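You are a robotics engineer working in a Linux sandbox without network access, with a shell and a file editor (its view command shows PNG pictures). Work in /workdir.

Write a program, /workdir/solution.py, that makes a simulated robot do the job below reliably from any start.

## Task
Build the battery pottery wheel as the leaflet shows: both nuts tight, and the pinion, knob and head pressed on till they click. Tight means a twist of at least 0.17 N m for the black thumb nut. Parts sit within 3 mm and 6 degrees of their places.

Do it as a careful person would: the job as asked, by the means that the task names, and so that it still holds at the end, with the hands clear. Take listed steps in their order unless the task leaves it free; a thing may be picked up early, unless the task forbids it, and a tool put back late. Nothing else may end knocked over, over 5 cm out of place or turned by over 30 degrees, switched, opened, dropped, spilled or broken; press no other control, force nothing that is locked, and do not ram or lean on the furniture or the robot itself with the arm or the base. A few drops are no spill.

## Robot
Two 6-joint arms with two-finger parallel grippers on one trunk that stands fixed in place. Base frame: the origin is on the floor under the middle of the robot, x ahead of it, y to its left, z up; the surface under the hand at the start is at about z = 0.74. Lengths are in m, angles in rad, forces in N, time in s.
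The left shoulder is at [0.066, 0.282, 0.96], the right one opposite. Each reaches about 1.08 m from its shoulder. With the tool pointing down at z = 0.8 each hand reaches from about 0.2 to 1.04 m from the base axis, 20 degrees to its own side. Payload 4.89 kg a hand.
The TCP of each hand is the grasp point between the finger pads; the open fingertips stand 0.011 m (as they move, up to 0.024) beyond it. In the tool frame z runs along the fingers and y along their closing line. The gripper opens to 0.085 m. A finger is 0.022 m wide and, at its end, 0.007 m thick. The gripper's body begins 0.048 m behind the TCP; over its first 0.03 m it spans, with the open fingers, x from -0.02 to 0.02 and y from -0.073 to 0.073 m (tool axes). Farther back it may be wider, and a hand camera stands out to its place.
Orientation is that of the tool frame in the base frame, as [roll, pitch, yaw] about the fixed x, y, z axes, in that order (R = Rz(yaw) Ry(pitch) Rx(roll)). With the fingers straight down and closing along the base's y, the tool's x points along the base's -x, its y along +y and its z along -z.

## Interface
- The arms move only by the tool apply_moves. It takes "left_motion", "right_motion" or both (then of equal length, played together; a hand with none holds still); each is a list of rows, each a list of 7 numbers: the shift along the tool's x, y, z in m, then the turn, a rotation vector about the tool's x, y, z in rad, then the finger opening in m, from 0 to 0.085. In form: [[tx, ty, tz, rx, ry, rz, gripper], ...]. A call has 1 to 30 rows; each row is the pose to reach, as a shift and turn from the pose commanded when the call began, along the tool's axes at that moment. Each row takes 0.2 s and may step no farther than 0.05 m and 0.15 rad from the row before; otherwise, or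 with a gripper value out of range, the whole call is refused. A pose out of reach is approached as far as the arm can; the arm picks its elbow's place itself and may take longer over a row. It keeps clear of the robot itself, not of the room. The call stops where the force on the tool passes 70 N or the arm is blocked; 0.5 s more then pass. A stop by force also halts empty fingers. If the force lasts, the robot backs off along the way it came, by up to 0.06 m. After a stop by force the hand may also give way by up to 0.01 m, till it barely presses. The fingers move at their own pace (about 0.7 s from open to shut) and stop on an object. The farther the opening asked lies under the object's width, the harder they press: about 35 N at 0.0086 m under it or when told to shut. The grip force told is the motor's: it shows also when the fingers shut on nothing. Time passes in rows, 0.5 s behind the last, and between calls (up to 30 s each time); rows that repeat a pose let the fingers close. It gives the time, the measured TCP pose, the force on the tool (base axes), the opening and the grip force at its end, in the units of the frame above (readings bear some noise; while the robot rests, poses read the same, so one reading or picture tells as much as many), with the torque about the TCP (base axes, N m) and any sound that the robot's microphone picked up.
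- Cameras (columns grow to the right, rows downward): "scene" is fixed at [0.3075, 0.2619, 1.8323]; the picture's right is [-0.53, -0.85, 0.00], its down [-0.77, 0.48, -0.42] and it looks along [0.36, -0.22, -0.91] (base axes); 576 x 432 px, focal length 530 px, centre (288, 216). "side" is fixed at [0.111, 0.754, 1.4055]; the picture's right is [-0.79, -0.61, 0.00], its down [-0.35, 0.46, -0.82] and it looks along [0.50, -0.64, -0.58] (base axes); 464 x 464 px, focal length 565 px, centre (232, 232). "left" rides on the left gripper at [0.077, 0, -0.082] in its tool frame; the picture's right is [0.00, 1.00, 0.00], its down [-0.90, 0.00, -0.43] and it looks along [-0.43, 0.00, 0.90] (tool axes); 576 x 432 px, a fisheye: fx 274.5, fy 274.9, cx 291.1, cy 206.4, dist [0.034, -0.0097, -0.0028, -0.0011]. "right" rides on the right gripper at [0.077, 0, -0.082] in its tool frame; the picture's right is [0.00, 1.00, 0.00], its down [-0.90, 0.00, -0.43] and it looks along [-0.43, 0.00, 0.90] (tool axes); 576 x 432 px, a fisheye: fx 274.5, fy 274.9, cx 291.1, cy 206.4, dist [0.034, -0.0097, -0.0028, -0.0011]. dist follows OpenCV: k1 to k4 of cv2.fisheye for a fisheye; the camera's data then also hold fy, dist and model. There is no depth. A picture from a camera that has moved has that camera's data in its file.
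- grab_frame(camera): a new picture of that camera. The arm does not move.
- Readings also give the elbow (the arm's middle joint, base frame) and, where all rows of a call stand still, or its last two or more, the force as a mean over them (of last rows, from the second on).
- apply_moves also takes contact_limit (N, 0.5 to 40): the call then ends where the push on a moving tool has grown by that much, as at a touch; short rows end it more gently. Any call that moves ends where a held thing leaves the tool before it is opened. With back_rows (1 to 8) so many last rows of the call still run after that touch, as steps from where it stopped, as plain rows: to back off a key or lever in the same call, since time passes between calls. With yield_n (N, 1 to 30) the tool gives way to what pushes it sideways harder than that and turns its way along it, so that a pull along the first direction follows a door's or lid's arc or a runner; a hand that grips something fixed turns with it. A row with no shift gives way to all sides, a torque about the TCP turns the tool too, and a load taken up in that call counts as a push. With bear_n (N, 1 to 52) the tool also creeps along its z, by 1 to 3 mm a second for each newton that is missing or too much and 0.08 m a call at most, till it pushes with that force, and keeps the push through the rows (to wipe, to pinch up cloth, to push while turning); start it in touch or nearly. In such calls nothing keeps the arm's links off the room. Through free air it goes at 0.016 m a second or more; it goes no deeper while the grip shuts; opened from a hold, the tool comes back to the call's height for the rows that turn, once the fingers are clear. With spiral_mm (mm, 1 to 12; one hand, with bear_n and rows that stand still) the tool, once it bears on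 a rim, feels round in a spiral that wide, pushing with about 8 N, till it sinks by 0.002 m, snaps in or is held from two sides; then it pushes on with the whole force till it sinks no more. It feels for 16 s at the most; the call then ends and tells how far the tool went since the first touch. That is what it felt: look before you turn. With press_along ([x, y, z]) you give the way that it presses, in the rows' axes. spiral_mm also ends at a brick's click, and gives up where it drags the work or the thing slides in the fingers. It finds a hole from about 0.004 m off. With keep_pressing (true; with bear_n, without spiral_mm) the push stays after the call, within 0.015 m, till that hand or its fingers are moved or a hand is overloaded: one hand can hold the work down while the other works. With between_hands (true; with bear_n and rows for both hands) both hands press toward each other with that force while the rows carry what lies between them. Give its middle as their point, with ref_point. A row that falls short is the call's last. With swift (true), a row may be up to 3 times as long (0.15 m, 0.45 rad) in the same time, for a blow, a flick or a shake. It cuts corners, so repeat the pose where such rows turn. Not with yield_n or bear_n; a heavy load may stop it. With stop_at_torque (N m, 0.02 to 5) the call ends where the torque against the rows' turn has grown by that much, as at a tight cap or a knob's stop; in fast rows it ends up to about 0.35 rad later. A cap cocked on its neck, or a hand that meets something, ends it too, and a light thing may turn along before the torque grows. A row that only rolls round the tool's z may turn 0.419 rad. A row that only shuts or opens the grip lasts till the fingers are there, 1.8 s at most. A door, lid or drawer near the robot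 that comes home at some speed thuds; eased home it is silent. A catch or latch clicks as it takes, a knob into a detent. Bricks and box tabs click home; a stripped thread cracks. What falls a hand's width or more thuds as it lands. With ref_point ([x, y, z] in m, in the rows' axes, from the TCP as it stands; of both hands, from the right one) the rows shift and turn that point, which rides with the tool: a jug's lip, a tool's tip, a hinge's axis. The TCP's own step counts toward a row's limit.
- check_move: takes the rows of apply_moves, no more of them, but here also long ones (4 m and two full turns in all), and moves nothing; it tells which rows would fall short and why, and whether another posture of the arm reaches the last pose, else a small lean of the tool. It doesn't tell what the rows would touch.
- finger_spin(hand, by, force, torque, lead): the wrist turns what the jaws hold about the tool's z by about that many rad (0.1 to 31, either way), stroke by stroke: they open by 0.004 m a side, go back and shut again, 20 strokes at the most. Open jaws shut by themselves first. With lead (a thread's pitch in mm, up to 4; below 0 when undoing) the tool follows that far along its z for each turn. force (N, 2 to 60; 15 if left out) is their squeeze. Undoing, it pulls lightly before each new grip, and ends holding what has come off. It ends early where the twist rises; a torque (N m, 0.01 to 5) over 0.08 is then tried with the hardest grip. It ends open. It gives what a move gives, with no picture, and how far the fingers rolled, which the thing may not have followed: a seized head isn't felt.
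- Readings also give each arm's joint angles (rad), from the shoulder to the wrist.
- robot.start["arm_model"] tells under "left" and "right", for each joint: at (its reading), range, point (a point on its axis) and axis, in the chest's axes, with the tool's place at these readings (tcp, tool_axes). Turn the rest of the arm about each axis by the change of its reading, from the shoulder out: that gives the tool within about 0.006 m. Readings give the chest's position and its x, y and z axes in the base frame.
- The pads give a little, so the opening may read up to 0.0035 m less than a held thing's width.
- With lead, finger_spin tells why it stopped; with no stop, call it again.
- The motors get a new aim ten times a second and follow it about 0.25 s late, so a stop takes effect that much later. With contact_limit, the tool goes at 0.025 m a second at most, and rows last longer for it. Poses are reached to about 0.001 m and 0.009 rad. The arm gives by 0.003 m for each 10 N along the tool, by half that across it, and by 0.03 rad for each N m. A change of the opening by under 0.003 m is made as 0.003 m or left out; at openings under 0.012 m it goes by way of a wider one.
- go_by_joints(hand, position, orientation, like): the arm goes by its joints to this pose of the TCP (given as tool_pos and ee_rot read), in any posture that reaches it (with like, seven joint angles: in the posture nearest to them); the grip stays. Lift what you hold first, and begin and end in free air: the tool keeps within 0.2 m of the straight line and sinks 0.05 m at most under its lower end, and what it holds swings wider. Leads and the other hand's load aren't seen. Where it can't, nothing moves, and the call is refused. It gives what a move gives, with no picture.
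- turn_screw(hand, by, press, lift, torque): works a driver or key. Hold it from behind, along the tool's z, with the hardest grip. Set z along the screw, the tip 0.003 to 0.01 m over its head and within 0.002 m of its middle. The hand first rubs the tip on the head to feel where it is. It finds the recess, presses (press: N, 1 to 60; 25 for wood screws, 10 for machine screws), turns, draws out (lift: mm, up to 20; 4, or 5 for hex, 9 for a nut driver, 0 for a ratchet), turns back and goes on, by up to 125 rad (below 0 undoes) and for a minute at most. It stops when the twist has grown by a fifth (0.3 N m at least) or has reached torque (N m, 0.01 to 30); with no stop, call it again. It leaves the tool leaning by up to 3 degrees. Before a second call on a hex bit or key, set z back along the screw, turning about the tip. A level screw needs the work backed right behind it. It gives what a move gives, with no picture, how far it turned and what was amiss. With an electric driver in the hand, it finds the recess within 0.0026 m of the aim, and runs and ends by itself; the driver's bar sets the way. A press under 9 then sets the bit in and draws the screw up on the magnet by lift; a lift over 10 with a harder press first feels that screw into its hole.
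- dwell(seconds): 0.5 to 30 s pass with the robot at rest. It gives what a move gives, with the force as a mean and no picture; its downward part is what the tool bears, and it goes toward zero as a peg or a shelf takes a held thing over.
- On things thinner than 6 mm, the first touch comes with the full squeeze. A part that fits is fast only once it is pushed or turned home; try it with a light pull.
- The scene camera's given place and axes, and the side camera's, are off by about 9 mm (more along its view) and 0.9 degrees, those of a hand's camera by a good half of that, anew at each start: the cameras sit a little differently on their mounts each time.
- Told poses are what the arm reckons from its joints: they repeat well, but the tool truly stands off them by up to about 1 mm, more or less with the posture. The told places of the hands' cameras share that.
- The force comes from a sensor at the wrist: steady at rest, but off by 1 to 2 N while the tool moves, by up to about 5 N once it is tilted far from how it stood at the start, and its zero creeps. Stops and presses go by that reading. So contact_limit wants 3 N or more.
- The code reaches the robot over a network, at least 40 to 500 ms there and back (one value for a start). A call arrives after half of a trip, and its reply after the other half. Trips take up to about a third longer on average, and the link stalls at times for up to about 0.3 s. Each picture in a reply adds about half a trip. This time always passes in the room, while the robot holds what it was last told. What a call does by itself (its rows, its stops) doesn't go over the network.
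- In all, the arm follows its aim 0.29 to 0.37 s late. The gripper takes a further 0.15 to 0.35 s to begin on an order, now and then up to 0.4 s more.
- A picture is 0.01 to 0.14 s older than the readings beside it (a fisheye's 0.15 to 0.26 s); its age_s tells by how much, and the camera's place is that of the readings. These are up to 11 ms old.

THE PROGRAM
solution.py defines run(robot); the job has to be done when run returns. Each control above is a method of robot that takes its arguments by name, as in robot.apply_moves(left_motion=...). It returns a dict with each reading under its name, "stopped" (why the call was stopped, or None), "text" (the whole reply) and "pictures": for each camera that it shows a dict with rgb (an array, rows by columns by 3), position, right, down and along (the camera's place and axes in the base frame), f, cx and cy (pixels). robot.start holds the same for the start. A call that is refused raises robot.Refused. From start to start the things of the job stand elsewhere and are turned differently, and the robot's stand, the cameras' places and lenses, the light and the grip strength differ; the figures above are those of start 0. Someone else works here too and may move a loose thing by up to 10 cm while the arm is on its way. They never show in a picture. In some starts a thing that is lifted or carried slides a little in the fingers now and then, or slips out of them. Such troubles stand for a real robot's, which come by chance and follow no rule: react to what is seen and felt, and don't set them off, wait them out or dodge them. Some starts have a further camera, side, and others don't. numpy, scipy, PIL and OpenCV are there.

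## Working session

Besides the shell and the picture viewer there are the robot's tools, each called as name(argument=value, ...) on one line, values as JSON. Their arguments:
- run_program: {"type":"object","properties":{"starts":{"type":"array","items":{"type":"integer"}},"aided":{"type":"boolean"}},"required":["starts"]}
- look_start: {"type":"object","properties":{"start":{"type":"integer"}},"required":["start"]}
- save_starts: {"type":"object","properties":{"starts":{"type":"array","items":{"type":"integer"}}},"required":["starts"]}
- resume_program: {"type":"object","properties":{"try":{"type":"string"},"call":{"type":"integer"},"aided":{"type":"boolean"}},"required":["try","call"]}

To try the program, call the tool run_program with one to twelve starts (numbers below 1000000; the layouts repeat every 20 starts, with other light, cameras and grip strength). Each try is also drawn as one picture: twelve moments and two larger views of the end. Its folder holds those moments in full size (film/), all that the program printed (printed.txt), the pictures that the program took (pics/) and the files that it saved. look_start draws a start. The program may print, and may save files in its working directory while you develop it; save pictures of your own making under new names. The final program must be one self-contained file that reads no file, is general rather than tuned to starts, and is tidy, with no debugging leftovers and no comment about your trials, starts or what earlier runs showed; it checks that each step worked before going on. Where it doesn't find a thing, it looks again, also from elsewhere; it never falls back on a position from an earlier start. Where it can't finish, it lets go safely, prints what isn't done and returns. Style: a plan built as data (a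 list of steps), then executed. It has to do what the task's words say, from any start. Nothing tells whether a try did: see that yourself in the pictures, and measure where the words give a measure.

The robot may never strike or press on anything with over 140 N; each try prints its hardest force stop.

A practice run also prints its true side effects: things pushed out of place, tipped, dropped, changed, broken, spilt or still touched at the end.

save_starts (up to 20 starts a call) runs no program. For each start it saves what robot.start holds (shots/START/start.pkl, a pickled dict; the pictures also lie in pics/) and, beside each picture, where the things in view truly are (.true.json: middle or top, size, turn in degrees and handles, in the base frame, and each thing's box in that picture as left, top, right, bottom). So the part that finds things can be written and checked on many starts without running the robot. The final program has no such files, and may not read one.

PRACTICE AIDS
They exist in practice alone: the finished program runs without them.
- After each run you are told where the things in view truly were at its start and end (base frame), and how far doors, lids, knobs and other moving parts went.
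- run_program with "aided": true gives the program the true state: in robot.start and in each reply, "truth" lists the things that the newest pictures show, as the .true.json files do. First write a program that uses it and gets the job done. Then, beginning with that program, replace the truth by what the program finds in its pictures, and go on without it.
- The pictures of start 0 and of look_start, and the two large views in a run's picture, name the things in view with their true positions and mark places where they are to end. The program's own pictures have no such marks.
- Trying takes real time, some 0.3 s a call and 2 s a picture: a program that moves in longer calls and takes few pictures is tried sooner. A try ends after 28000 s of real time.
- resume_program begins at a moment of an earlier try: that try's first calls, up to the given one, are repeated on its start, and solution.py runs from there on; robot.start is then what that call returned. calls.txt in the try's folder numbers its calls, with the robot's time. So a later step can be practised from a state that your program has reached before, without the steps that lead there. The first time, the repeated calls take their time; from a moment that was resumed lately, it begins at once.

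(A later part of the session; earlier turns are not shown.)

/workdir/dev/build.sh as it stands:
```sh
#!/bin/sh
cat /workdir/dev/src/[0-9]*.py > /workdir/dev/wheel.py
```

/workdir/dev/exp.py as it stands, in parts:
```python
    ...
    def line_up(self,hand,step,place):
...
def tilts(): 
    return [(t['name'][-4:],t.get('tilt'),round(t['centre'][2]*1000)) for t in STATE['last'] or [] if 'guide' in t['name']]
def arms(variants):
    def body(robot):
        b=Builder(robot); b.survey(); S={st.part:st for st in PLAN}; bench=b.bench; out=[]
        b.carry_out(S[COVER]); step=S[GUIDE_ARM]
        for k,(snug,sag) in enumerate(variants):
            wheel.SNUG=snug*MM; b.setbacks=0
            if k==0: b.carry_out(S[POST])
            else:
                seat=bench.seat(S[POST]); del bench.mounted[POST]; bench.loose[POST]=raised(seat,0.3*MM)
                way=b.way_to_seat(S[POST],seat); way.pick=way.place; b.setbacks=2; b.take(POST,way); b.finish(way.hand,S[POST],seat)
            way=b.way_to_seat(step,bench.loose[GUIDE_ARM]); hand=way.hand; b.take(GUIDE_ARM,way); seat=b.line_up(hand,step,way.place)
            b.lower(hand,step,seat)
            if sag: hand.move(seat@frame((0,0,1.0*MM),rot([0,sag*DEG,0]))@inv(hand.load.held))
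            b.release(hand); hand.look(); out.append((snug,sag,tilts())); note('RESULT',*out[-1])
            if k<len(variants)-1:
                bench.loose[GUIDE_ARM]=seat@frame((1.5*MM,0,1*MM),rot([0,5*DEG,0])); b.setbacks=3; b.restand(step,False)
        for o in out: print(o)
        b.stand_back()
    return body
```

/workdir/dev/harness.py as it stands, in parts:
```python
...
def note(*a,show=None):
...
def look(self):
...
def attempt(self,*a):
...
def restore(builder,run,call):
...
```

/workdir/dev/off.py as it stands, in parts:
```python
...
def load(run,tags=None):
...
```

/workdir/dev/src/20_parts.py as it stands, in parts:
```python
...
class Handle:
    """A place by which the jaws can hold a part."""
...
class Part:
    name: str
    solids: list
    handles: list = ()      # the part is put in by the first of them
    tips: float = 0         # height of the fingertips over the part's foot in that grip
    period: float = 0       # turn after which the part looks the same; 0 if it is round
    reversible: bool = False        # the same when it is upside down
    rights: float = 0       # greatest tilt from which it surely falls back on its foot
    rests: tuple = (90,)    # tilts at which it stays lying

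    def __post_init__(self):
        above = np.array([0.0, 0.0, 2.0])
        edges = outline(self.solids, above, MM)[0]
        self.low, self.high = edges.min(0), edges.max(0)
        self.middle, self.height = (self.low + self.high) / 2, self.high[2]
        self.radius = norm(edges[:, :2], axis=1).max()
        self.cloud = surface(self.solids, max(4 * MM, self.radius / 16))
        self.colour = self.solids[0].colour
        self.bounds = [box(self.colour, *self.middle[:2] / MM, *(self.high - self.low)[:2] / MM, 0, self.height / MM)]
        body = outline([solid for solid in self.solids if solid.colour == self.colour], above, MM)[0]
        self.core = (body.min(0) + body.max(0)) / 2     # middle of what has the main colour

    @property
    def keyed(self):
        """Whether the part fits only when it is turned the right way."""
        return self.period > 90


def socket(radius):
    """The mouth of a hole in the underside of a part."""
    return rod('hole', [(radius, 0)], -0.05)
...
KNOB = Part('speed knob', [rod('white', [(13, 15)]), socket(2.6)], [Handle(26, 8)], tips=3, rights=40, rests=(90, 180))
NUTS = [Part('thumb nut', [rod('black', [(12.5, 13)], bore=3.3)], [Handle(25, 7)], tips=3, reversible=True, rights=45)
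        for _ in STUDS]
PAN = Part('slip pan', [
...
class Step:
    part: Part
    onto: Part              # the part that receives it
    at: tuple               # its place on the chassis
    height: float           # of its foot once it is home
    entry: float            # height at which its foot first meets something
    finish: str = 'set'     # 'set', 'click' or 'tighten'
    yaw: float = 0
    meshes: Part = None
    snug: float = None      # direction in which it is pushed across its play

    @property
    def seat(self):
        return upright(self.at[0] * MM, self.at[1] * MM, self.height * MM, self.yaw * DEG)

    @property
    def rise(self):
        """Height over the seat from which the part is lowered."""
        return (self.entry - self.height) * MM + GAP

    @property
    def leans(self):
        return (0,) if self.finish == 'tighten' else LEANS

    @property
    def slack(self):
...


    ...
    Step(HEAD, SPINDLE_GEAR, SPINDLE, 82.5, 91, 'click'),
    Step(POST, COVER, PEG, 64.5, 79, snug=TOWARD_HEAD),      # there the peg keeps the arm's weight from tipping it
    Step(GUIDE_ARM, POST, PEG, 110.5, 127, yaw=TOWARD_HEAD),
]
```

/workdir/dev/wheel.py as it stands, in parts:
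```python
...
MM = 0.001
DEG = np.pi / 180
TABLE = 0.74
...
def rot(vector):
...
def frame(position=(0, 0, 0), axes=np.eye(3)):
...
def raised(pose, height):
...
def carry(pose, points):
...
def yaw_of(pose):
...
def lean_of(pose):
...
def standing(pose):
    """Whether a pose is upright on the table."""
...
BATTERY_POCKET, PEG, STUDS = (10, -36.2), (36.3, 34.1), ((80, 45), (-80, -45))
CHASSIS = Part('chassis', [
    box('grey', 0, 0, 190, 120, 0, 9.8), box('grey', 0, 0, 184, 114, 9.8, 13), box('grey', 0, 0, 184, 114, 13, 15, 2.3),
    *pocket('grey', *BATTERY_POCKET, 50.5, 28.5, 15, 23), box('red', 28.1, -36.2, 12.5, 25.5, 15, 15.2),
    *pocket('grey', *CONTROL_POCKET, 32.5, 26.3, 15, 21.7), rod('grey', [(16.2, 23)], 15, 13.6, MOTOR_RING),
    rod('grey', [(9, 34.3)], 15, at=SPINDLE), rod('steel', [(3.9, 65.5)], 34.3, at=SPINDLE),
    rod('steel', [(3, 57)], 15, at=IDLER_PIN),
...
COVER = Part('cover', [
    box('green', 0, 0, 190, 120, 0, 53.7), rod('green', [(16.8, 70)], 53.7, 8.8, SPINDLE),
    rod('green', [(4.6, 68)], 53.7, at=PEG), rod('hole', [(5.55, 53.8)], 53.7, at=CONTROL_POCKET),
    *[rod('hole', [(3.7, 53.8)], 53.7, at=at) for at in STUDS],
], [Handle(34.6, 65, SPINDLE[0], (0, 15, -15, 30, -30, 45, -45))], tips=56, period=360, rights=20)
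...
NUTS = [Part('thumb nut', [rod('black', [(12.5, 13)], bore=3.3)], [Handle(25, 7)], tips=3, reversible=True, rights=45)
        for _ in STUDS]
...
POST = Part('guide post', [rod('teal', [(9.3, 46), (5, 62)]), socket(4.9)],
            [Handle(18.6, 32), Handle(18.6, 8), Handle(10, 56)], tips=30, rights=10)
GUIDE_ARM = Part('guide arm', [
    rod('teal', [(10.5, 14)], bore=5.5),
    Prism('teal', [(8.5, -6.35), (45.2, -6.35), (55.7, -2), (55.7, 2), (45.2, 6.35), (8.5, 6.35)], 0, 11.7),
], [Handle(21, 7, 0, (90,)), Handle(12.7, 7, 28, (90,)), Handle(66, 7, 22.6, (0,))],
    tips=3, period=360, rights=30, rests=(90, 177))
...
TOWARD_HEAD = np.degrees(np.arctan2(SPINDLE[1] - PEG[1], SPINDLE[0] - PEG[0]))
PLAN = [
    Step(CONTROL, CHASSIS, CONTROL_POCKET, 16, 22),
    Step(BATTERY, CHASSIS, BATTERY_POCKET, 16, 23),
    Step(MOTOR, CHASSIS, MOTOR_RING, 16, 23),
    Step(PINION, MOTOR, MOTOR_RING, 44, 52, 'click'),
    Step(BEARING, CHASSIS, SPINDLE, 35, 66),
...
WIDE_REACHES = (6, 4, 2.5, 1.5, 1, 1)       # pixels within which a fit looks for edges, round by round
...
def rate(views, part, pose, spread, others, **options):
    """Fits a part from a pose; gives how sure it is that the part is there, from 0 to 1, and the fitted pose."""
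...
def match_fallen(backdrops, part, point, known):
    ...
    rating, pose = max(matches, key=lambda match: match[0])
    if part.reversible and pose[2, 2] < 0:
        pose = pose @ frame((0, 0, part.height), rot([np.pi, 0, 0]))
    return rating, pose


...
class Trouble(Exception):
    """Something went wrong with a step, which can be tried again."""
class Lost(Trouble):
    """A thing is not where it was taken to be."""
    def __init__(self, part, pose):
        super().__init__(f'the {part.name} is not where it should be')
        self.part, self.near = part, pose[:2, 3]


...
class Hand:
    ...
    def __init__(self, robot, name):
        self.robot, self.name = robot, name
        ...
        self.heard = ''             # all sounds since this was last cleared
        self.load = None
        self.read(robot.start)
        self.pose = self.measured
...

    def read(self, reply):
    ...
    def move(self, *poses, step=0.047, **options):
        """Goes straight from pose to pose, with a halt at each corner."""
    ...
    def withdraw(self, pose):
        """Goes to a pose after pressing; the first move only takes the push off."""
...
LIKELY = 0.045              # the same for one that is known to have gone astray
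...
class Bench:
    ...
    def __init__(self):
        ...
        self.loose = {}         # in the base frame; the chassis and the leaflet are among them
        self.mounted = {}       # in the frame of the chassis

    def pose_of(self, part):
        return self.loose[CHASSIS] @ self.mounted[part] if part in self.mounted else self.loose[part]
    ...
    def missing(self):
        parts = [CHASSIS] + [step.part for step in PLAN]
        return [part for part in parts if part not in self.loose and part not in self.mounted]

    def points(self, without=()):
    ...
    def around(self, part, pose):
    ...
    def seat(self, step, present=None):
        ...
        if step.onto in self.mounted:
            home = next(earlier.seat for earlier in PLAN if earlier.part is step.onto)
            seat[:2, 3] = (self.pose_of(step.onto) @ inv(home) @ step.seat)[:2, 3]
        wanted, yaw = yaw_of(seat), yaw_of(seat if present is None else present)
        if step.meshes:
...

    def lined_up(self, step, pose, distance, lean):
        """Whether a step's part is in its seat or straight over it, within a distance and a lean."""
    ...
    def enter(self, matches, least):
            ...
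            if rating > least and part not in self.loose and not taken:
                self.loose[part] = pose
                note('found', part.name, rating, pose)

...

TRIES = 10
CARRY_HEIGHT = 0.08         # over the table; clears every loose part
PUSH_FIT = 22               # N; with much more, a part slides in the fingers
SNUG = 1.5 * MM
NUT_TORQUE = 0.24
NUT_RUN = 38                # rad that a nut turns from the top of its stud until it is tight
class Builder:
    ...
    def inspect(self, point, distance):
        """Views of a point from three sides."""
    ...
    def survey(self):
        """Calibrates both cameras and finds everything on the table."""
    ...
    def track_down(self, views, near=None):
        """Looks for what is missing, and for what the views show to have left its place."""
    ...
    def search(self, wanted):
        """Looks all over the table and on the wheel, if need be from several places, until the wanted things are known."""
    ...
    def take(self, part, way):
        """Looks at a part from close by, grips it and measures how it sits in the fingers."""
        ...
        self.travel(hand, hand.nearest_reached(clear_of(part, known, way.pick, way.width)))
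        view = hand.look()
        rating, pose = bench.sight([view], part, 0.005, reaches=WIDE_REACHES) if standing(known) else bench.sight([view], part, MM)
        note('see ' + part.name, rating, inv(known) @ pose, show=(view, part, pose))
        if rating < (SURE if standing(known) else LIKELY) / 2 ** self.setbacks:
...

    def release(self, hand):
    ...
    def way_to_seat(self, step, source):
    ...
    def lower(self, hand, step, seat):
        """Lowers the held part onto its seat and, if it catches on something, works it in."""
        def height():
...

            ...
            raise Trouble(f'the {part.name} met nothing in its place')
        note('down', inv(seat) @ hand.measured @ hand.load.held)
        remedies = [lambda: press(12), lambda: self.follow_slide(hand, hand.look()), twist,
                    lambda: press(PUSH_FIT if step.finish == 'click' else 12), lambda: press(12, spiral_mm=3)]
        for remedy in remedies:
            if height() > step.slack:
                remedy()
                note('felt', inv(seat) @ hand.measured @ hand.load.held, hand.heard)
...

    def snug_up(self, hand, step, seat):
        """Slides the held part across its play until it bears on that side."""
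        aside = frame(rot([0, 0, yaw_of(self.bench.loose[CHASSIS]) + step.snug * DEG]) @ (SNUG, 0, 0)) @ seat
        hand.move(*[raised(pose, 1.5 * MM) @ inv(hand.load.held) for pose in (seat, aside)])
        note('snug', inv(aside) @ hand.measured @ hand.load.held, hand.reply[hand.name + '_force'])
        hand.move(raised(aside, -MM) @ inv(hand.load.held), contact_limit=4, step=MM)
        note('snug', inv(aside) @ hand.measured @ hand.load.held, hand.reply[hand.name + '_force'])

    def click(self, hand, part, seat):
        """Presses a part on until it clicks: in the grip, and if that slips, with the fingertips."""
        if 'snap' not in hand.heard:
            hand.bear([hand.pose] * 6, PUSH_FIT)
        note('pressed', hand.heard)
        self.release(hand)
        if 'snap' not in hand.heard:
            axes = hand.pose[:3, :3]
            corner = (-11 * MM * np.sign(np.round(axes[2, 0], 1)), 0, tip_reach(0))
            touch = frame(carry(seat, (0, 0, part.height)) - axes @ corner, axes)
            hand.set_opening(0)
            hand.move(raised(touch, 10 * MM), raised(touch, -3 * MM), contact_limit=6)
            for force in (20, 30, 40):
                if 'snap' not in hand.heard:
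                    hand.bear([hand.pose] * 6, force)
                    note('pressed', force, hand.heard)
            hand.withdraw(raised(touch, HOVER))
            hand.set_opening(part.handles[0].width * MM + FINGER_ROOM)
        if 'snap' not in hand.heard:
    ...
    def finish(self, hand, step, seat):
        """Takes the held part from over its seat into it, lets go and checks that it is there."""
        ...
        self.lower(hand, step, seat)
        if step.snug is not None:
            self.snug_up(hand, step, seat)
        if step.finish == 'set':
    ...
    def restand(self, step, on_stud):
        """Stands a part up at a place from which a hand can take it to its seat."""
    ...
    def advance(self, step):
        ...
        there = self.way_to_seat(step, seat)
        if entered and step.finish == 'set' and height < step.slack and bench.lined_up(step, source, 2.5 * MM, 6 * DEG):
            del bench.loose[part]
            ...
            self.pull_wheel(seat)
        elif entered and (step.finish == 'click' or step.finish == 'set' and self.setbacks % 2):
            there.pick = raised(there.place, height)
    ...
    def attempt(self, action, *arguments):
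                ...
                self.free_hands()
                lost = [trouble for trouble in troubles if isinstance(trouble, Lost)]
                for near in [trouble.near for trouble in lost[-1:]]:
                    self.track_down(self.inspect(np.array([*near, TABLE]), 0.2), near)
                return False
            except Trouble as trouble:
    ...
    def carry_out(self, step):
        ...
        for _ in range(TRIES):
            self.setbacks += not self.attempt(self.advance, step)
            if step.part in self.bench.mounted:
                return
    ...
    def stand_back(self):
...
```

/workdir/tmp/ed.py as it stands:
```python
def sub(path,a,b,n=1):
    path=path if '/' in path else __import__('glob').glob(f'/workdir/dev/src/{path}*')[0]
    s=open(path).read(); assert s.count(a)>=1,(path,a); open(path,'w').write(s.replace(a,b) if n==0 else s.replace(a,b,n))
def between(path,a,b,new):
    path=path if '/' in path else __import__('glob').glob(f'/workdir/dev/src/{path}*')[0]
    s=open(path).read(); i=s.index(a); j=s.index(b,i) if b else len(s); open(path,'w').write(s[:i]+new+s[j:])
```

```bash
cd /workdir; cat > tmp/e1.py <<'E'
import sys; sys.path.insert(0,'tmp')
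from ed import *
sub('20',"reversible: bool = False        # the same when it is upside down","reversible: bool = False        # looks the same when it is upside down")
sub('20',"""[Handle(25, 7)], tips=3, reversible=True, rights=45)
        for _ in STUDS]""","""[Handle(25, 7)],
             tips=3, reversible=True, rights=45, rests=(90, 180)) for _ in STUDS]""")
sub('20',"""        return self.period > 90
""","""        return self.period > 90

    def overturned(self, pose):
        return pose @ frame((0, 0, self.height), rot([np.pi, 0, 0]))
""")
sub('40',"""    if part.reversible and pose[2, 2] < 0:
        pose = pose @ frame((0, 0, part.height), rot([np.pi, 0, 0]))
    return rating, pose
""","""    return rating, part.overturned(pose) if part.reversible and pose[2, 2] < 0 else pose
""")
sub('50',"self.part, self.near = part, pose[:2, 3]","self.part, self.pose = part, pose")
sub('50',"""            self.load = None
            raise Lost(part, self.pose)""","""            pose, self.load = self.pose @ self.load.held, None
            raise Lost(part, pose)""")
sub('65',"""        self.mounted = {}       # in the frame of the chassis
""","""        self.mounted = {}       # in the frame of the chassis
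        self.last_seen = {}     # of the things that went astray
""")
sub('65',"""                self.loose[part] = pose
                note('found', part.name, rating, pose)""","""                reversed_ = part.reversible and pose[:3, 2] @ self.last_seen.get(part, pose)[:3, 2] < -0.5
                self.loose[part] = part.overturned(pose) if reversed_ else pose
                note('found', part.name, rating, self.loose[part])""")
sub('70',"""                lost = [trouble for trouble in troubles if isinstance(trouble, Lost)]
                for near in [trouble.near for trouble in lost[-1:]]:
                    self.track_down(self.inspect(np.array([*near, TABLE]), 0.2), near)
""","""                for lost in [trouble for trouble in troubles if isinstance(trouble, Lost)][-1:]:
                    self.bench.last_seen[lost.part], near = lost.pose, lost.pose[:2, 3]
                    self.track_down(self.inspect(np.array([*near, TABLE]), 0.2), near)
""")
sub('70',"""        note('down', inv(seat) @ hand.measured @ hand.load.held)
""","""        note('down', inv(seat) @ hand.measured @ hand.load.held)
        if step.finish == 'tighten' and height() < 3 * MM:      # a nut meets the thread only the right way up
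            hand.withdraw(raised(hand.measured, step.rise - height()))
            hand.load.held = part.overturned(hand.load.held)
            raise Trouble(f'the {part.name} is upside down')
""")
sub('70',"TRIES = 10","TRIES = 14")
s=open('dev/exp.py').read(); s=s[:s.index('def arms(')]
s+='''def arms(variants,res=None,flip=()):
    def body(robot):
        b=Builder(robot); S={st.part:st for st in PLAN}; bench=b.bench; out=[]; step=S[GUIDE_ARM]
        if res: harness.restore(b,*res)
        else:
            b.survey(); b.carry_out(S[COVER])
            for k,n in enumerate(NUTS):
                if k in flip:       # turn it over by pretending that it is upside down, then forget that
                    bench.loose[n]=n.overturned(bench.loose[n])
                    for _ in range(6):
                        if not standing(bench.loose[n]): b.attempt(b.restand,S[n],False); b.search([n])
                    bench.last_seen.clear(); note('FLIPPED')
                b.carry_out(S[n])
        def cycle(k,snug,sag):
            wheel.SNUG=snug*MM; b.setbacks=0; b.search([POST,GUIDE_ARM])
            while not standing(bench.loose[GUIDE_ARM]) or b.way_to_seat(step,bench.loose[GUIDE_ARM]).cost==np.inf: b.setbacks=3; b.restand(step,False)
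            if POST not in bench.mounted: b.carry_out(S[POST])
            else:
                seat=bench.seat(S[POST]); del bench.mounted[POST]; bench.loose[POST]=raised(seat,0.3*MM)
                way=b.way_to_seat(S[POST],seat); way.pick=way.place; b.setbacks=2; b.take(POST,way); b.finish(way.hand,S[POST],seat)
            way=b.way_to_seat(step,bench.loose[GUIDE_ARM]); hand=way.hand; b.take(GUIDE_ARM,way); seat=b.line_up(hand,step,way.place)
            b.lower(hand,step,seat)
            if sag: hand.move(seat@frame((sag*MM,0,1.0*MM))@inv(hand.load.held))
            b.release(hand); hand.look(); out.append((snug,sag,tilts())); note('RESULT',*out[-1])
            bench.loose[GUIDE_ARM]=seat@frame((1.5*MM,0,1*MM),rot([0,5*DEG,0]))
        for k,v in enumerate(variants): b.attempt(cycle,k,*v)
        for o in out: print(o)
        b.stand_back()
    return body
'''
open('dev/exp.py','w').write(s)
E
python tmp/e1.py; sh dev/build.sh; grep -n "\.near" dev/src/*; python -c "
import sys; sys.path.insert(0,'dev'); import exp"
cat > solution.py <<'E'
import sys; sys.path.insert(0,'/workdir/dev')
import harness, exp
def run(robot): harness.run(robot, exp.arms([(1.5,0),(-1.5,0),(1.5,0),(1.5,0),(-1.5,0),(1.5,0),(1.5,-1),(1.5,1)],flip=(0,)))
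E
ls runs/018_start41/ov/*battery* runs/015_start30/ov/*battery*
```

```text
dev/src/30_vision.py:173:            offset, weight = view.nearest_edge(at, normals, steps, reach)
dev/src/50_hand.py:177:        self.move(self.nearest_reached(pose))
dev/src/50_hand.py:179:        self.go(self.nearest_reached(pose))
dev/src/70_builder.py:31:            corners = [hand.nearest_reached(corner) for corner in corners]
dev/src/70_builder.py:52:        points, pose = self.bench.points(), hand.nearest_reached(pose)
dev/src/70_builder.py:54:            pose = hand.nearest_reached(raised(pose, 0.01))
dev/src/70_builder.py:149:        self.travel(hand, hand.nearest_reached(clear_of(part, known, way.pick, way.width)))
dev/src/70_builder.py:177:        self.travel(hand, hand.nearest_reached(raised(load.place, 25 * MM)))
dev/src/70_builder.py:212:                self.travel(hand, hand.nearest_reached(over))
dev/src/70_builder.py:381:                self.travel(hand, hand.nearest_reached(backed(way.pick, 0.055)))
runs/015_start30/ov/020_batterypack.jpg
runs/015_start30/ov/021_batterypack.jpg
runs/015_start30/ov/022_batterypack.jpg
runs/015_start30/ov/023_batterypack.jpg
runs/015_start30/ov/024_batterypack.jpg
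runs/018_start41/ov/030_batterypack.jpg
runs/018_start41/ov/031_batterypack.jpg
runs/018_start41/ov/038_batterypack.jpg
runs/018_start41/ov/039_batterypack.jpg
runs/018_start41/ov/046_batterypack.jpg
runs/018_start41/ov/047_batterypack.jpg
runs/018_start41/ov/048_batterypack.jpg
runs/018_start41/ov/049_batterypack.jpg
runs/018_start41/ov/050_batterypack.jpg
```

run_program(starts=[41,30], aided=true)

```text
start 41: the program ran to its end; ended at 1699 s after 548 calls; force stops 0; side effects: none; picture: runs/021_start41/film.png
truly, at the start (base frame, m): wheel chassis middle [0.74, 0.15, 0.776], turned -90.0 degrees; battery pack middle [0.614, 0.419, 0.749], turned -106.0 degrees; blue speed control middle [0.763, 0.336, 0.77], turned 162.0 degrees; motor middle [0.678, 0.345, 0.758], turned -60.0 degrees; black spacer sleeve middle [0.674, 0.007, 0.754], turned -136.0 degrees; brass thrust bearing middle [0.612, 0.161, 0.744], turned -2.0 degrees; yellow idler gear middle [0.655, -0.076, 0.748], turned -29.0 degrees; spindle gear middle [0.78, -0.313, 0.763], turned 21.0 degrees; green wheel cover middle [0.967, 0.499, 0.775], turned -176.0 degrees; purple slip pan middle [0.947, -0.186, 0.753], turned -9.0 degrees; teal guide post middle [0.572, 0.3, 0.771], turned 89.0 degrees; teal guide arm middle [0.852, -0.091, 0.747], turned -112.0 degrees; red pinion middle [0.899, 0.129, 0.748], turned 91.0 degrees; black thumb nut middle [0.728, -0.063, 0.746], turned -162.0 degrees; black thumb nut middle [0.627, 0.04, 0.746], turned -53.0 degrees; white speed knob middle [0.748, 0.282, 0.748], turned -84.0 degrees
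truly, at the end (base frame, m): wheel chassis middle [0.74, 0.15, 0.776], turned -90.0 degrees; battery pack middle [0.614, 0.419, 0.749], turned -106.0 degrees; blue speed control middle [0.763, 0.336, 0.77], turned 162.0 degrees; motor middle [0.678, 0.345, 0.758], turned -60.0 degrees; black spacer sleeve middle [0.674, 0.007, 0.754], turned -136.0 degrees; brass thrust bearing middle [0.612, 0.161, 0.744], turned -2.0 degrees; yellow idler gear middle [0.655, -0.076, 0.748], turned -29.0 degrees; spindle gear middle [0.78, -0.313, 0.763], turned 21.0 degrees; green wheel cover middle [0.741, 0.151, 0.786], turned -90.0 degrees; purple slip pan middle [0.947, -0.186, 0.753], turned -9.0 degrees; teal guide post middle [0.775, 0.115, 0.836], turned 73.0 degrees; teal guide arm middle [0.765, 0.136, 0.857], turned 116.0 degrees; red pinion middle [0.899, 0.129, 0.748], turned 91.0 degrees; black thumb nut middle [0.695, 0.23, 0.811], turned -126.0 degrees; black thumb nut middle [0.786, 0.07, 0.811], turned -117.0 degrees; white speed knob middle [0.748, 0.282, 0.748], turned -84.0 degrees
(1.5, 0, [('post', 1, 836), (' arm', 4, 857)])
(-1.5, 0, [('post', 5, 837), (' arm', 9, 856)])
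(1.5, 0, [('post', 1, 836), (' arm', 5, 857)])
(1.5, 0, [('post', 3, 836), (' arm', 7, 856)])
(-1.5, 0, [('post', 5, 837), (' arm', 9, 856)])
(1.5, 0, [('post', 5, 837), (' arm', 8, 856)])
(1.5, -1, [('post', 5, 837), (' arm', 9, 856)])
(1.5, 1, [('post', 1, 836), (' arm', 5, 857)])
sim 1698.5 real 1775 cpu 230 pics 159

start 30: the program ran to its end; ended at 1926 s after 665 calls; force stops 0; side effects: none; picture: runs/021_start30/film.png
truly, at the start (base frame, m): wheel chassis middle [0.544, 0.168, 0.776], turned 154.0 degrees; battery pack middle [0.477, 0.388, 0.749], turned -92.0 degrees; blue speed control middle [0.7, 0.322, 0.77], turned 166.0 degrees; motor middle [0.54, 0.345, 0.758], turned -81.0 degrees; black spacer sleeve middle [0.429, 0.301, 0.754], turned 146.0 degrees; brass thrust bearing middle [0.665, 0.029, 0.744], turned 45.0 degrees; yellow idler gear middle [0.561, -0.078, 0.748], turned -2.0 degrees; spindle gear middle [0.448, -0.013, 0.763], turned 25.0 degrees; green wheel cover middle [0.767, 0.524, 0.775], turned -136.0 degrees; purple slip pan middle [0.688, -0.122, 0.753], turned 72.0 degrees; teal guide post middle [0.775, 0.2, 0.771], turned -43.0 degrees; teal guide arm middle [0.544, -0.175, 0.747], turned -144.0 degrees; red pinion middle [0.722, 0.217, 0.748], turned -106.0 degrees; black thumb nut middle [0.748, 0.098, 0.746], turned 100.0 degrees; black thumb nut middle [0.477, -0.188, 0.746], turned 39.0 degrees; white speed knob middle [0.476, 0.486, 0.748], turned -46.0 degrees
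truly, at the end (base frame, m): wheel chassis middle [0.54, 0.167, 0.776], turned 156.0 degrees; battery pack middle [0.477, 0.388, 0.749], turned -92.0 degrees; blue speed control middle [0.7, 0.322, 0.77], turned 166.0 degrees; motor middle [0.54, 0.345, 0.758], turned -81.0 degrees; black spacer sleeve middle [0.429, 0.301, 0.754], turned 146.0 degrees; brass thrust bearing middle [0.665, 0.029, 0.744], turned 45.0 degrees; yellow idler gear middle [0.56, -0.079, 0.748], turned -7.0 degrees; spindle gear middle [0.448, -0.013, 0.763], turned 25.0 degrees; green wheel cover middle [0.539, 0.167, 0.786], turned 156.0 degrees; purple slip pan middle [0.688, -0.122, 0.753], turned 72.0 degrees; teal guide post middle [0.494, 0.151, 0.836], turned -55.0 degrees; teal guide arm middle [0.517, 0.154, 0.857], turned 6.0 degrees; red pinion middle [0.722, 0.217, 0.748], turned -106.0 degrees; black thumb nut middle [0.448, 0.159, 0.811], turned -78.0 degrees; black thumb nut middle [0.631, 0.175, 0.811], turned 44.0 degrees; white speed knob middle [0.476, 0.486, 0.748], turned -46.0 degrees
(1.5, 0, [('post', 0, 836), (' arm', 4, 857)])
(-1.5, 0, [('post', 2, 836), (' arm', 6, 856)])
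(1.5, 0, [('post', 0, 836), (' arm', 4, 857)])
(1.5, 0, [('post', 0, 836), (' arm', 4, 857)])
(-1.5, 0, [('post', 4, 836), (' arm', 7, 856)])
(1.5, 0, [('post', 0, 836), (' arm', 4, 857)])
(1.5, -1, [('post', 4, 837), (' arm', 8, 856)])
(1.5, 1, [('post', 2, 836), (' arm', 5, 857)])
sim 1925.7 real 2103 cpu 357 pics 193
```

```bash
cd /workdir; for s in 41 30; do echo == $s; grep -E "snug|RESULT|down \[|onto" runs/021_start$s/notes.txt | grep -v "put down" | tail -58 | sed 's/^\[[^]]*\] //; s/  */ /g' | cut -c1-75 | awk '{printf "%s | ", $0} /RESULT/{print ""}' | cut -c1-420; done
```

```text
== 41
down [-0. -0.2 -0.2 -3.6 -3.2 1.6] | down [-0.3 -0.1 0.2 2.9 3. -0.1] | down [ 0.5 -0.1 6.5 0.5 1.4 -1.1] | down [ 0.6 -0.1 5.9 3.9 3.2 0.1] | onto [-0.2 0.1 0. 0. 0. -0.3] | down [-0.2 -0.2 0.5 -0.4 -3.4 -0.9] | snug [ 0.5 -0.6 1. -4.6 -3.4 -0.9] [-0.2, -2.5, -1.1] | snug [ 0.2 -0.6 0.6 -6.6 -2.4 -0.9] [-0.3, -3.5, 2.1] | onto [0.2 0.1 0. 0. 0. 0. ] | down [ 0.2 -1.9 0.5 -4.1 1.8 -5.5] | RESULT 1.50 0 [('post', 1, 8
down [-0.7 1.3 0.4 -5. 1.2 0.2] | snug [-1.9 0.5 0.9 3.1 4.2 2.2] [2.7, 3.8, -0.8] | snug [-1.8 0.4 0.3 3.1 4.2 2.2] [2.3, 4.5, 1.8] | onto [0.2 0.1 0. 0. 0. 0. ] | down [0.1 0.1 0.5 1.2 1. 2. ] | RESULT -1.50 0 [('post', 5, 837), (' arm', 9, 856)] | 
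down [ 0.4 -0.4 0.2 -0.3 -0.7 0.7] | snug [ 1. -0.1 1.4 0.5 -5.1 -1.3] [0.7, -3.9, -1.6] | snug [ 1.3 0.1 0.1 1.1 -3.2 -1.3] [0.3, -3.6, 0.2] | onto [-0. 0.2 0. 0. 0. -0. ] | down [ 0.1 -0.2 0.7 2.1 1.7 -4.7] | RESULT 1.50 0 [('post', 1, 836), (' arm', 5, 857)] | 
down [ 0.4 -0.3 0.1 0.6 0.1 -0.9] | snug [ 0.9 0.2 1. 1.1 -2.1 -0.9] [0.9, -2.2, -0.9] | snug [ 0.8 0.2 0.6 0.6 -4. 0.1] [0.9, -3.6, 1.0] | onto [-0. 0. 0. 0. 0. -0.] | down [-0.4 -0.6 0.7 -6.2 1. 2.3] | RESULT 1.50 0 [('post', 3, 836), (' arm', 7, 856)] | 
down [ 0.5 -0.1 0.1 1.1 -0.2 -0.4] | snug [-1. -0.6 1. -4.3 2.6 -0.4] [-2.3, 1.3, -0.2] | snug [-0.9 -0.7 0.2 -1.9 4. 1.6] [-1.3, 2.1, 0.7] | onto [ 0.2 0.2 0. 0. 0. -0. ] | down [-0. -0.1 0.5 -1.1 0.6 -2.5] | RESULT -1.50 0 [('post', 5, 837), (' arm', 9, 856)] | 
down [ 0.3 -0.3 -0. 0.8 0.8 -0.4] | snug [ 1.2 -0. 1.5 4.5 -4.6 0.6] [3.3, -2.9, -0.9] | snug [ 1. 0.2 0.1 -0.7 -1.1 -0.4] [0.7, -1.5, -0.6] | onto [0. 0.1 0. 0. 0. 0. ] | down [-0.2 -0.4 0.8 3.7 2.9 0.1] | RESULT 1.50 0 [('post', 5, 837), (' arm', 8, 856)] | 
down [ 0.2 -0.2 0.4 0.2 -0.1 0.6] | snug [ 1. 0.2 1. -0.1 -1. 0.6] [0.4, -0.4, -1.4] | snug [ 1. -0.1 0.1 -0.2 -5.3 0.6] [0.1, -2.7, 1.1] | onto [ 0. 0.1 0. 0. 0. -0. ] | down [0.3 0.1 0.5 2.2 0.9 1.6] | RESULT 1.50 -1 [('post', 5, 837), (' arm', 9, 856)] | 
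down [ 0.6 -0.1 0.1 1.2 -3.4 -1.8] | snug [ 1.1 0.2 1. 1.8 -1.2 7.1] [0.7, -3.4, -1.4] | snug [ 1.2 0.4 0.1 1.8 -1.2 7.1] [0.4, -2.8, 0.6] | onto [-0. 0.1 0. 0. 0. 0. ] | down [-0.5 0.3 0.7 -2.6 0.8 -8. ] | RESULT 1.50 1 [('post', 1, 836), (' arm', 5, 857)] | 
== 30
down [ 0. -0.1 0.2 0.4 1.1 -3. ] | down [-0.3 0.1 7.1 0.3 -4.7 -0.5] | down [-0.1 -0.1 0.2 0.4 -0.4 0.8] | down [ 0.6 -0.1 0.8 3.7 4.7 0.2] | down [ 0.6 -0.3 6.5 -4.9 -3.6 1.2] | down [0.2 1.2 6.8 1.4 0.5 1.1] | onto [0.1 0.1 0. 0. 0. 0.2] | down [ 0.7 0. 0.2 -5.8 -1.9 0.4] | snug [-0.9 -0.3 1.1 2.4 0.1 0.4] [-0.2, -0.6, 0.0] | snug [-0.9 -0.2 0.5 2.4 -1.9 0.4] [-0.8, 0.2, 2.8] | onto [0.1 0. 0. 0. 0. 0. ] | down [ 0
down [-0.6 -0.1 0.2 0.9 0.2 -0.4] | snug [-1.2 -0.6 1.4 0. 4.1 -0.4] [3.4, -0.3, 1.0] | snug [-1.3 -0.6 0.1 -2.4 8.6 -0.4] [3.3, -0.1, 1.3] | onto [-0. 0. 0. 0. 0. -0.] | down [ 0.5 -0. 0.4 -2.2 1. 3.8] | RESULT -1.50 0 [('post', 2, 836), (' arm', 6, 856)] | 
down [-0.1 -0. 0.4 -0.1 0.1 -0.1] | snug [ 0.7 0.4 1. 0.1 -0.9 -0.1] [-0.8, 0.5, 1.3] | snug [ 0.8 0.4 0.1 -0.1 0.1 -0.1] [-0.9, 0.9, 3.9] | onto [-0.1 -0.1 0. 0. 0. -0. ] | down [ 0.4 -0.7 0.4 -5.7 1.1 -2.2] | RESULT 1.50 0 [('post', 0, 836), (' arm', 4, 857)] | 
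down [-0.5 -0.1 0.4 0.2 -0.8 -0.1] | snug [ 0.9 0.4 1.3 0.8 -3.7 -1.1] [-2.0, 0.2, 2.3] | snug [ 0.5 0.5 0.2 1.3 -5.6 -1.1] [-0.9, -0.2, 2.4] | onto [-0. 0. 0. 0. 0. -0.] | down [ 0.4 -0.4 0.4 1.9 4.2 1.1] | RESULT 1.50 0 [('post', 0, 836), (' arm', 4, 857)] | 
down [ 0.3 -0.1 0.3 0.3 -0.7 0.6] | snug [-1.1 -0.7 1.2 -1.5 6.1 0.6] [3.1, -1.2, 1.1] | snug [-1.3 -0.5 0.3 -1.8 7. 0.6] [2.7, -0.9, 2.7] | onto [-0. 0.1 0. 0. 0. -0. ] | down [ 0.2 -0.1 0.3 -4.1 2.9 5.2] | RESULT -1.50 0 [('post', 4, 836), (' arm', 7, 856)] | 
down [-0.4 -0. 0.3 0.7 -0.2 -1.1] | snug [ 0.5 0.5 0.9 1.3 -2.1 -1. ] [-0.1, 0.3, 1.3] | snug [ 0.7 -0. 0.1 0.7 -0.2 -1.1] [-0.2, 0.0, 4.2] | onto [ 0.2 -0.2 0. 0. 0. 0. ] | down [ 0.7 0.2 0.3 -0.3 -1.4 4.6] | RESULT 1.50 0 [('post', 0, 836), (' arm', 4, 857)] | 
down [-0.6 -0.1 -0. -0.2 0.1 -0.5] | snug [ 0.6 0.5 1.1 0.3 -1.9 -0.5] [-0.6, 0.5, 1.2] | snug [ 0.4 0.4 0.3 -0.2 0.1 -0.5] [-0.4, 0.9, 1.6] | onto [ 0.1 -0. 0. 0. 0. 0. ] | down [-0.1 0.1 0.4 -7.5 -3.2 -6.2] | RESULT 1.50 -1 [('post', 4, 837), (' arm', 8, 856)] | 
down [-0.3 0. 0.4 0.2 -0.2 0.2] | snug [ 0.6 0.4 1.1 1. -3.1 0.2] [-2.5, 1.3, 1.1] | snug [ 0.9 0.4 0.5 1.5 -5.1 0.2] [-3.8, 1.7, 4.6] | onto [ 0. -0.1 0. 0. 0. 0. ] | down [ 1.3 -0.5 0.2 1.3 0.8 -1.4] | RESULT 1.50 1 [('post', 2, 836), (' arm', 5, 857)] | 
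```

```bash
cd /workdir; for s in 41 30; do echo == $s; grep -E "FLIPPED|TROUBLE|found|relay|gone|put down|spun" runs/021_start$s/notes.txt | awk '{n=substr($1,2)+0; if(n>=40)print}' | sed 's/ is not where it should be/ LOST/; s/\[ */[/g; s/  */ /g; s/\. / /g' | cut -c1-135 | head -42; done
```

```text
== 41
[49 157s p20] relay thumb nut right 0.025 0.012 60.00 30.00 [595.1 -5.7 768.4]
[60 198s p22] put down [606.9 1 752.6] 89.99
[63 202s p22] TROUBLE the thumb nut LOST
[79 251s p28] found thumb nut 0.76 [607 1.1 752.4 -260.3 1577.3 560.2] lean 90.00 | err [-1.3 -0.7 -0.6] tilt 90
[79 251s p28] relay thumb nut right 0.025 0.012 20.00 36.25 [598 -3.9 768.9]
[86 278s p30] put down [605.7 0.1 746.7] 33.98
[89 282s p30] TROUBLE the thumb nut LOST
[105 333s p36] found thumb nut 0.72 [599.8 -2.4 740 -0 0 523.4] lean 8.538e-07 | err [-1.2 -0.4 0.5] tilt 180
[105 333s p36] FLIPPED
[119 370s p40] TROUBLE the thumb nut is upside down
[121 377s p40] put down [601.6 -1.4 752.7] 179.41
[124 381s p40] TROUBLE the thumb nut LOST
[140 437s p46] found thumb nut 0.79 [601.6 -1.5 753 2721.4 -1569.7 -0 ] lean 180.00 | err [0.6 0.5 -0.5] tilt 180
[140 437s p46] relay thumb nut right 0.025 0.012 60.00 30.00 [594.8 -5.4 768.4]
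[150 477s p48] put down [605 -1 752.5] 89.97
[153 482s p48] TROUBLE the thumb nut LOST
[169 530s p54] found thumb nut 0.78 [602.6 3.7 752.4 -483.5 1500.4 251.6] lean 90.00 | err [-0.6 -0.4 0.4] tilt 90
[169 530s p54] relay thumb nut right 0.025 0.012 20.00 36.25 [598 -3.8 768.9]
[176 557s p56] put down [606.2 0.4 746.3] 33.26
[179 562s p56] TROUBLE the thumb nut LOST
[195 612s p62] found thumb nut 0.77 [609.4 2.1 740 -0 0 528 ] lean 8.538e-07 | err [-0.6 -0.9 0.5] tilt 0
[207 707s p66] spun 18.50 None 0.0364 0.10
[208 775s p66] spun 15.71 None 0.0364 0
[209 812s p66] spun 3.47 the twist at the wrist rose to the torque asked for 0.0364 0.10
[215 827s p68] TROUBLE the thumb nut LOST
[231 881s p74] found thumb nut 0.75 [726 -155 740 -0 0 -3141.6] lean 1.207e-06 | err [-1 0 0.5] tilt 0
[245 984s p78] spun 18.50 None 0.0374 0.10
[246 1050s p78] spun 15.71 None 0.0374 0.10
[247 1086s p78] spun 3.47 the twist at the wrist rose to the torque asked for 0.0371 0
[284 1160s p89] relay guide arm left 0.021 0.012 5.00 0 [630 50 767.3]
[292 1188s p91] put down [629.2 49.5 739.5] 0.46
[322 1242s p99] relay guide arm left 0.021 0.012 5.00 0 [630 50 767.3]
[329 1262s p101] put down [630.5 49.1 738.8] 0.23
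[359 1316s p109] relay guide arm left 0.021 0.012 5.00 0 [630 50 767.3]
[366 1338s p111] put down [630.8 49.3 739.3] 0.30
[396 1392s p119] relay guide arm left 0.021 0.012 5.00 0 [630 50 767.3]
[403 1412s p121] put down [629.8 48.9 739.4] 0.45
[433 1465s p129] relay guide arm left 0.021 0.012 5.00 0 [630 50 767.3]
[440 1485s p131] put down [630.1 49.7 739.2] 0.20
[470 1540s p139] relay guide arm left 0.021 0.012 5.00 0 [630 50 767.3]
[477 1561s p141] put down [629.5 50.1 739.1] 0.53
[508 1616s p149] relay guide arm left 0.021 0.012 5.00 0 [630 50 767.3]
== 30
[49 140s p20] relay thumb nut left 0.025 0.012 60.00 30.00 [571.2 -7.4 768.4]
[58 170s p22] put down [581.1 -1.1 751.9] 90.29
[61 174s p22] TROUBLE the thumb nut LOST
[78 226s p28] found thumb nut 0.73 [583.2 -2.8 752.5 -544.6 1501.2 544 ] lean 90.00 | err [-0.8 0.3 -0.5] tilt 90
[78 226s p28] relay thumb nut left 0.025 0.012 0 45.00 [588.7 -3.2 768 ]
[87 259s p30] put down [580.2 -0.6 748.8] 44.80
[90 263s p30] TROUBLE the thumb nut LOST
[107 317s p36] found thumb nut 0.65 [587 -0.3 740 0 -0 3117.5] lean 8.538e-07 | err [-1 -0.3 0.5] tilt 180
[107 317s p36] FLIPPED
[119 396s p40] spun 9.51 the grip shut on nothing 0 35.60
[121 398s p40] TROUBLE the thumb nut LOST
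[137 452s p46] found thumb nut 0.28 [448.9 155.8 803.8 -16 -15.7 -0.4] lean 1.29 | err [-0.2 -0.1 -0.7] tilt 180
[137 452s p46] relay thumb nut left 0.025 0.012 0 0 [580 0 767.1]
[143 484s p48] spun -2.62 it has come off its thread and is still held 0.0248 44.00
[146 495s p48] put down [580.5 0.6 739.1] 0.41
[162 518s p52] TROUBLE the thumb nut is upside down
[164 524s p52] put down [579.6 0.2 752.7] 179.73
[167 528s p52] TROUBLE the thumb nut LOST
[183 576s p58] found thumb nut 0.78 [579.4 0.1 753 -3141.2 47.5 0 ] lean 180.00 | err [-0.6 0.1 -0.5] tilt 180
[183 576s p58] relay thumb nut left 0.025 0.012 60.00 30.00 [573.1 -9.2 768.5]
[191 609s p60] put down [579.4 -0.3 751.7] 90.12
[194 613s p60] TROUBLE the thumb nut LOST
[211 666s p66] found thumb nut 0.63 [583.8 -2.9 752.5 -723.7 1449.3 739.9] lean 90.00 | err [-0.4 0.3 0.5] tilt 90
[211 666s p66] relay thumb nut left 0.025 0.012 0 45.00 [584.5 -8.1 768 ]
[218 692s p68] TROUBLE the thumb nut LOST
[234 734s p74] found thumb nut 0.75 [601.7 -162.2 740 -0 0 523.6] lean 0 | err [0.7 -1.2 0.5] tilt 180
[247 761s p78] TROUBLE the thumb nut is upside down
[249 768s p78] put down [600.8 -162.4 753 ] 179.62
[252 772s p78] TROUBLE the thumb nut LOST
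[268 813s p84] found thumb nut 0.75 [601.1 -162.8 753 -3141.5 17.1 0 ] lean 180.00 | err [0.1 -0.8 -0.5] tilt 180
[268 813s p84] gone guide arm
[275 840s p87] found guide arm 0.79 [555.1 -220.1 740 0 -0 -2656.4] lean 1.708e-06 | err [-8.9 -55.6 0 ] tilt 0
[275 840s p87] relay thumb nut right 0.025 0.012 60.00 30.00 [572.2 -8.4 768.5]
[284 884s p89] put down [581.2 1.7 752.3] 89.97
[287 888s p89] TROUBLE the thumb nut LOST
[303 934s p95] found thumb nut 0.60 [582.9 2.5 752.4 -731.9 1420 549.4] lean 90.00 | err [0.3 -0.7 -0.6] tilt 90
[303 934s p95] relay thumb nut left 0.025 0.012 1.909e-06 45.00 [589 -2.1 767.9]
[313 971s p97] put down [581.3 -0.2 748.8] 45.33
[316 975s p97] TROUBLE the thumb nut LOST
[333 1024s p103] found thumb nut 0.83 [582.4 -0.2 740 -0 -0 3130.2] lean 0 | err [-0.6 -0.2 0.5] tilt 0
[345 1116s p107] spun 18.33 None 0.0371 0
[346 1180s p107] spun 15.71 None 0.0364 0.20
```

```bash
cd /workdir
cat > tmp/e1.py <<'E'
import sys; sys.path.insert(0,'tmp')
from ed import *
sub('20',"    snug: float = None      # direction in which it is pushed across its play\n","    snug: float = 0         # by which it is slid toward the head once it is home\n")
sub('20',"""    Step(POST, COVER, PEG, 64.5, 79, snug=TOWARD_HEAD),      # there the peg keeps the arm's weight from tipping it
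    Step(GUIDE_ARM, POST, PEG, 110.5, 127, yaw=TOWARD_HEAD),
]
""","""    Step(POST, COVER, PEG, 64.5, 79, snug=1.5),     # so that the peg keeps the arm's weight from tipping it
    Step(GUIDE_ARM, POST, PEG, 110.5, 127, yaw=TOWARD_HEAD, snug=0.6),
]
STEP_OF = {step.part: step for step in PLAN}
""")
sub('65',"""            home = next(earlier.seat for earlier in PLAN if earlier.part is step.onto)
            seat[:2, 3] = (self.pose_of(step.onto) @ inv(home) @ step.seat)[:2, 3]
""","""            seat[:2, 3] = (self.pose_of(step.onto) @ inv(STEP_OF[step.onto].seat) @ step.seat)[:2, 3]
""")
sub('65',"""        parts = [CHASSIS] + [step.part for step in PLAN]
        return [part for part in parts if part not in self.loose and part not in self.mounted]
""","""        return [part for part in (CHASSIS, *STEP_OF) if part not in self.loose and part not in self.mounted]

    def unmount(self, part):
        self.loose[part] = self.loose[CHASSIS] @ self.mounted.pop(part)
""")
sub('70',"SNUG = 1.5 * MM\n","MOST_SAG = 5.4 * DEG\n")
between('70',"    def snug_up(","    def click(self",'''    def snug_up(self, hand, step, seat):
        """Slides the held part across its play toward the head."""
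        aside = frame(rot([0, 0, yaw_of(self.bench.loose[CHASSIS]) + TOWARD_HEAD * DEG]) @ (step.snug * MM, 0, 0)) @ seat
        hand.move(*[raised(pose, 1.5 * MM) @ inv(hand.load.held) for pose in (seat, aside)])
        hand.move(raised(aside, -MM) @ inv(hand.load.held), contact_limit=4, step=MM)
        note('snug', inv(seat) @ hand.measured @ hand.load.held, hand.reply[hand.name + '_force'])

    def check_sag(self, step):
        """Measures from three sides how far the arm sags. If that is too far, takes it off to have its post set again."""
        bench, part = self.bench, step.part
        pose = bench.loose[part] @ frame((MM, 0, MM), rot([0, MOST_SAG, 0]))
        views = self.inspect(carry(pose, part.middle), 0.12)
        rating, pose = rate(views, part, pose, np.repeat([0.003, 0.1], 3), bench.around(part, pose), reaches=WIDE_REACHES)
        note('sag', rating, float(lean_of(pose) / DEG), inv(bench.seat(step)) @ pose, __import__('exp').tilts(), show=(views[1], part, pose))
        if rating < LIKELY or not bench.lined_up(step, pose, 6 * MM, 2 * MOST_SAG):
            raise Lost(part, bench.loose.pop(part))
        bench.loose[part] = pose
        if lean_of(pose) > MOST_SAG and self.setbacks < 4:
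            self.restand(step, False)
            bench.unmount(step.onto)
            raise Trouble(f'the {part.name} sags')
        if lean_of(pose) > MOST_SAG:
            print(f'The {part.name} still sags by {lean_of(pose) / DEG:.0f} degrees.')
        bench.mounted[part] = inv(bench.loose[CHASSIS]) @ bench.loose.pop(part)

''')
sub('70',"        if step.snug is not None:\n","        if step.snug:\n")
sub('70',"""        view = hand.look()
        bench.mounted[part] = inv(bench.loose[CHASSIS]) @ seat
""","""        if part is GUIDE_ARM:
            bench.loose[part] = seat
            return self.check_sag(step)
        view = hand.look()
        bench.mounted[part] = inv(bench.loose[CHASSIS]) @ seat
""")
sub('70',"""        if entered and step.finish == 'set' and height < step.slack and bench.lined_up(step, source, 2.5 * MM, 6 * DEG):""",
"""        drops_in = entered and step.finish == 'set' and not step.snug
        if drops_in and height < step.slack and bench.lined_up(step, source, 2.5 * MM, MOST_SAG):""")
sub('70',"elif entered and (step.finish == 'click' or step.finish == 'set' and self.setbacks % 2):","elif entered and step.finish == 'click' or drops_in and self.setbacks % 2:")
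sub('70',"""            self.setbacks += not self.attempt(self.advance, step)
""","""            due = step if step.onto in (CHASSIS, *self.bench.mounted) else STEP_OF[step.onto]
            self.setbacks += not self.attempt(self.advance, due)
""")
sub('70',"TRIES = 14","TRIES = 16")
s=open('dev/exp.py').read(); s=s[:s.index('def arms(')]
s+='''def arms(variants,res=None):
    def body(robot):
        b=Builder(robot); S=STEP_OF; bench=b.bench
        if res: harness.restore(b,*res)
        else:
            b.survey()
            for p in (COVER,*NUTS): b.carry_out(S[p])
        for k,(ps,as_) in enumerate(variants):
            S[POST].snug,S[GUIDE_ARM].snug=ps,as_; note('VARIANT',ps,as_)
            b.carry_out(S[GUIDE_ARM]); t0=tilts()
            if k<2: robot.dwell(seconds=30); robot.dwell(seconds=30); robot.grab_frame(camera='scene')
            print(ps,as_,t0,tilts(),b.setbacks)
            if k<len(variants)-1:
                bench.unmount(GUIDE_ARM); b.setbacks=2; b.attempt(b.restand,S[GUIDE_ARM],False); bench.unmount(POST)
        b.stand_back()
    return body
'''
open('dev/exp.py','w').write(s)
E
python tmp/e1.py; sh dev/build.sh;  python -c "
import sys; sys.path.insert(0,'dev'); import exp"
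cat > solution.py <<'E'
import sys; sys.path.insert(0,'/workdir/dev')
import harness, exp
def run(robot): harness.run(robot, exp.arms([(1.5,0.6)]*6))
E
python dev/mont.py 4 1 runs/015_start30/ov/02[01]_battery* runs/018_start41/ov/04[67]_battery*
```

```text
(no output)
```

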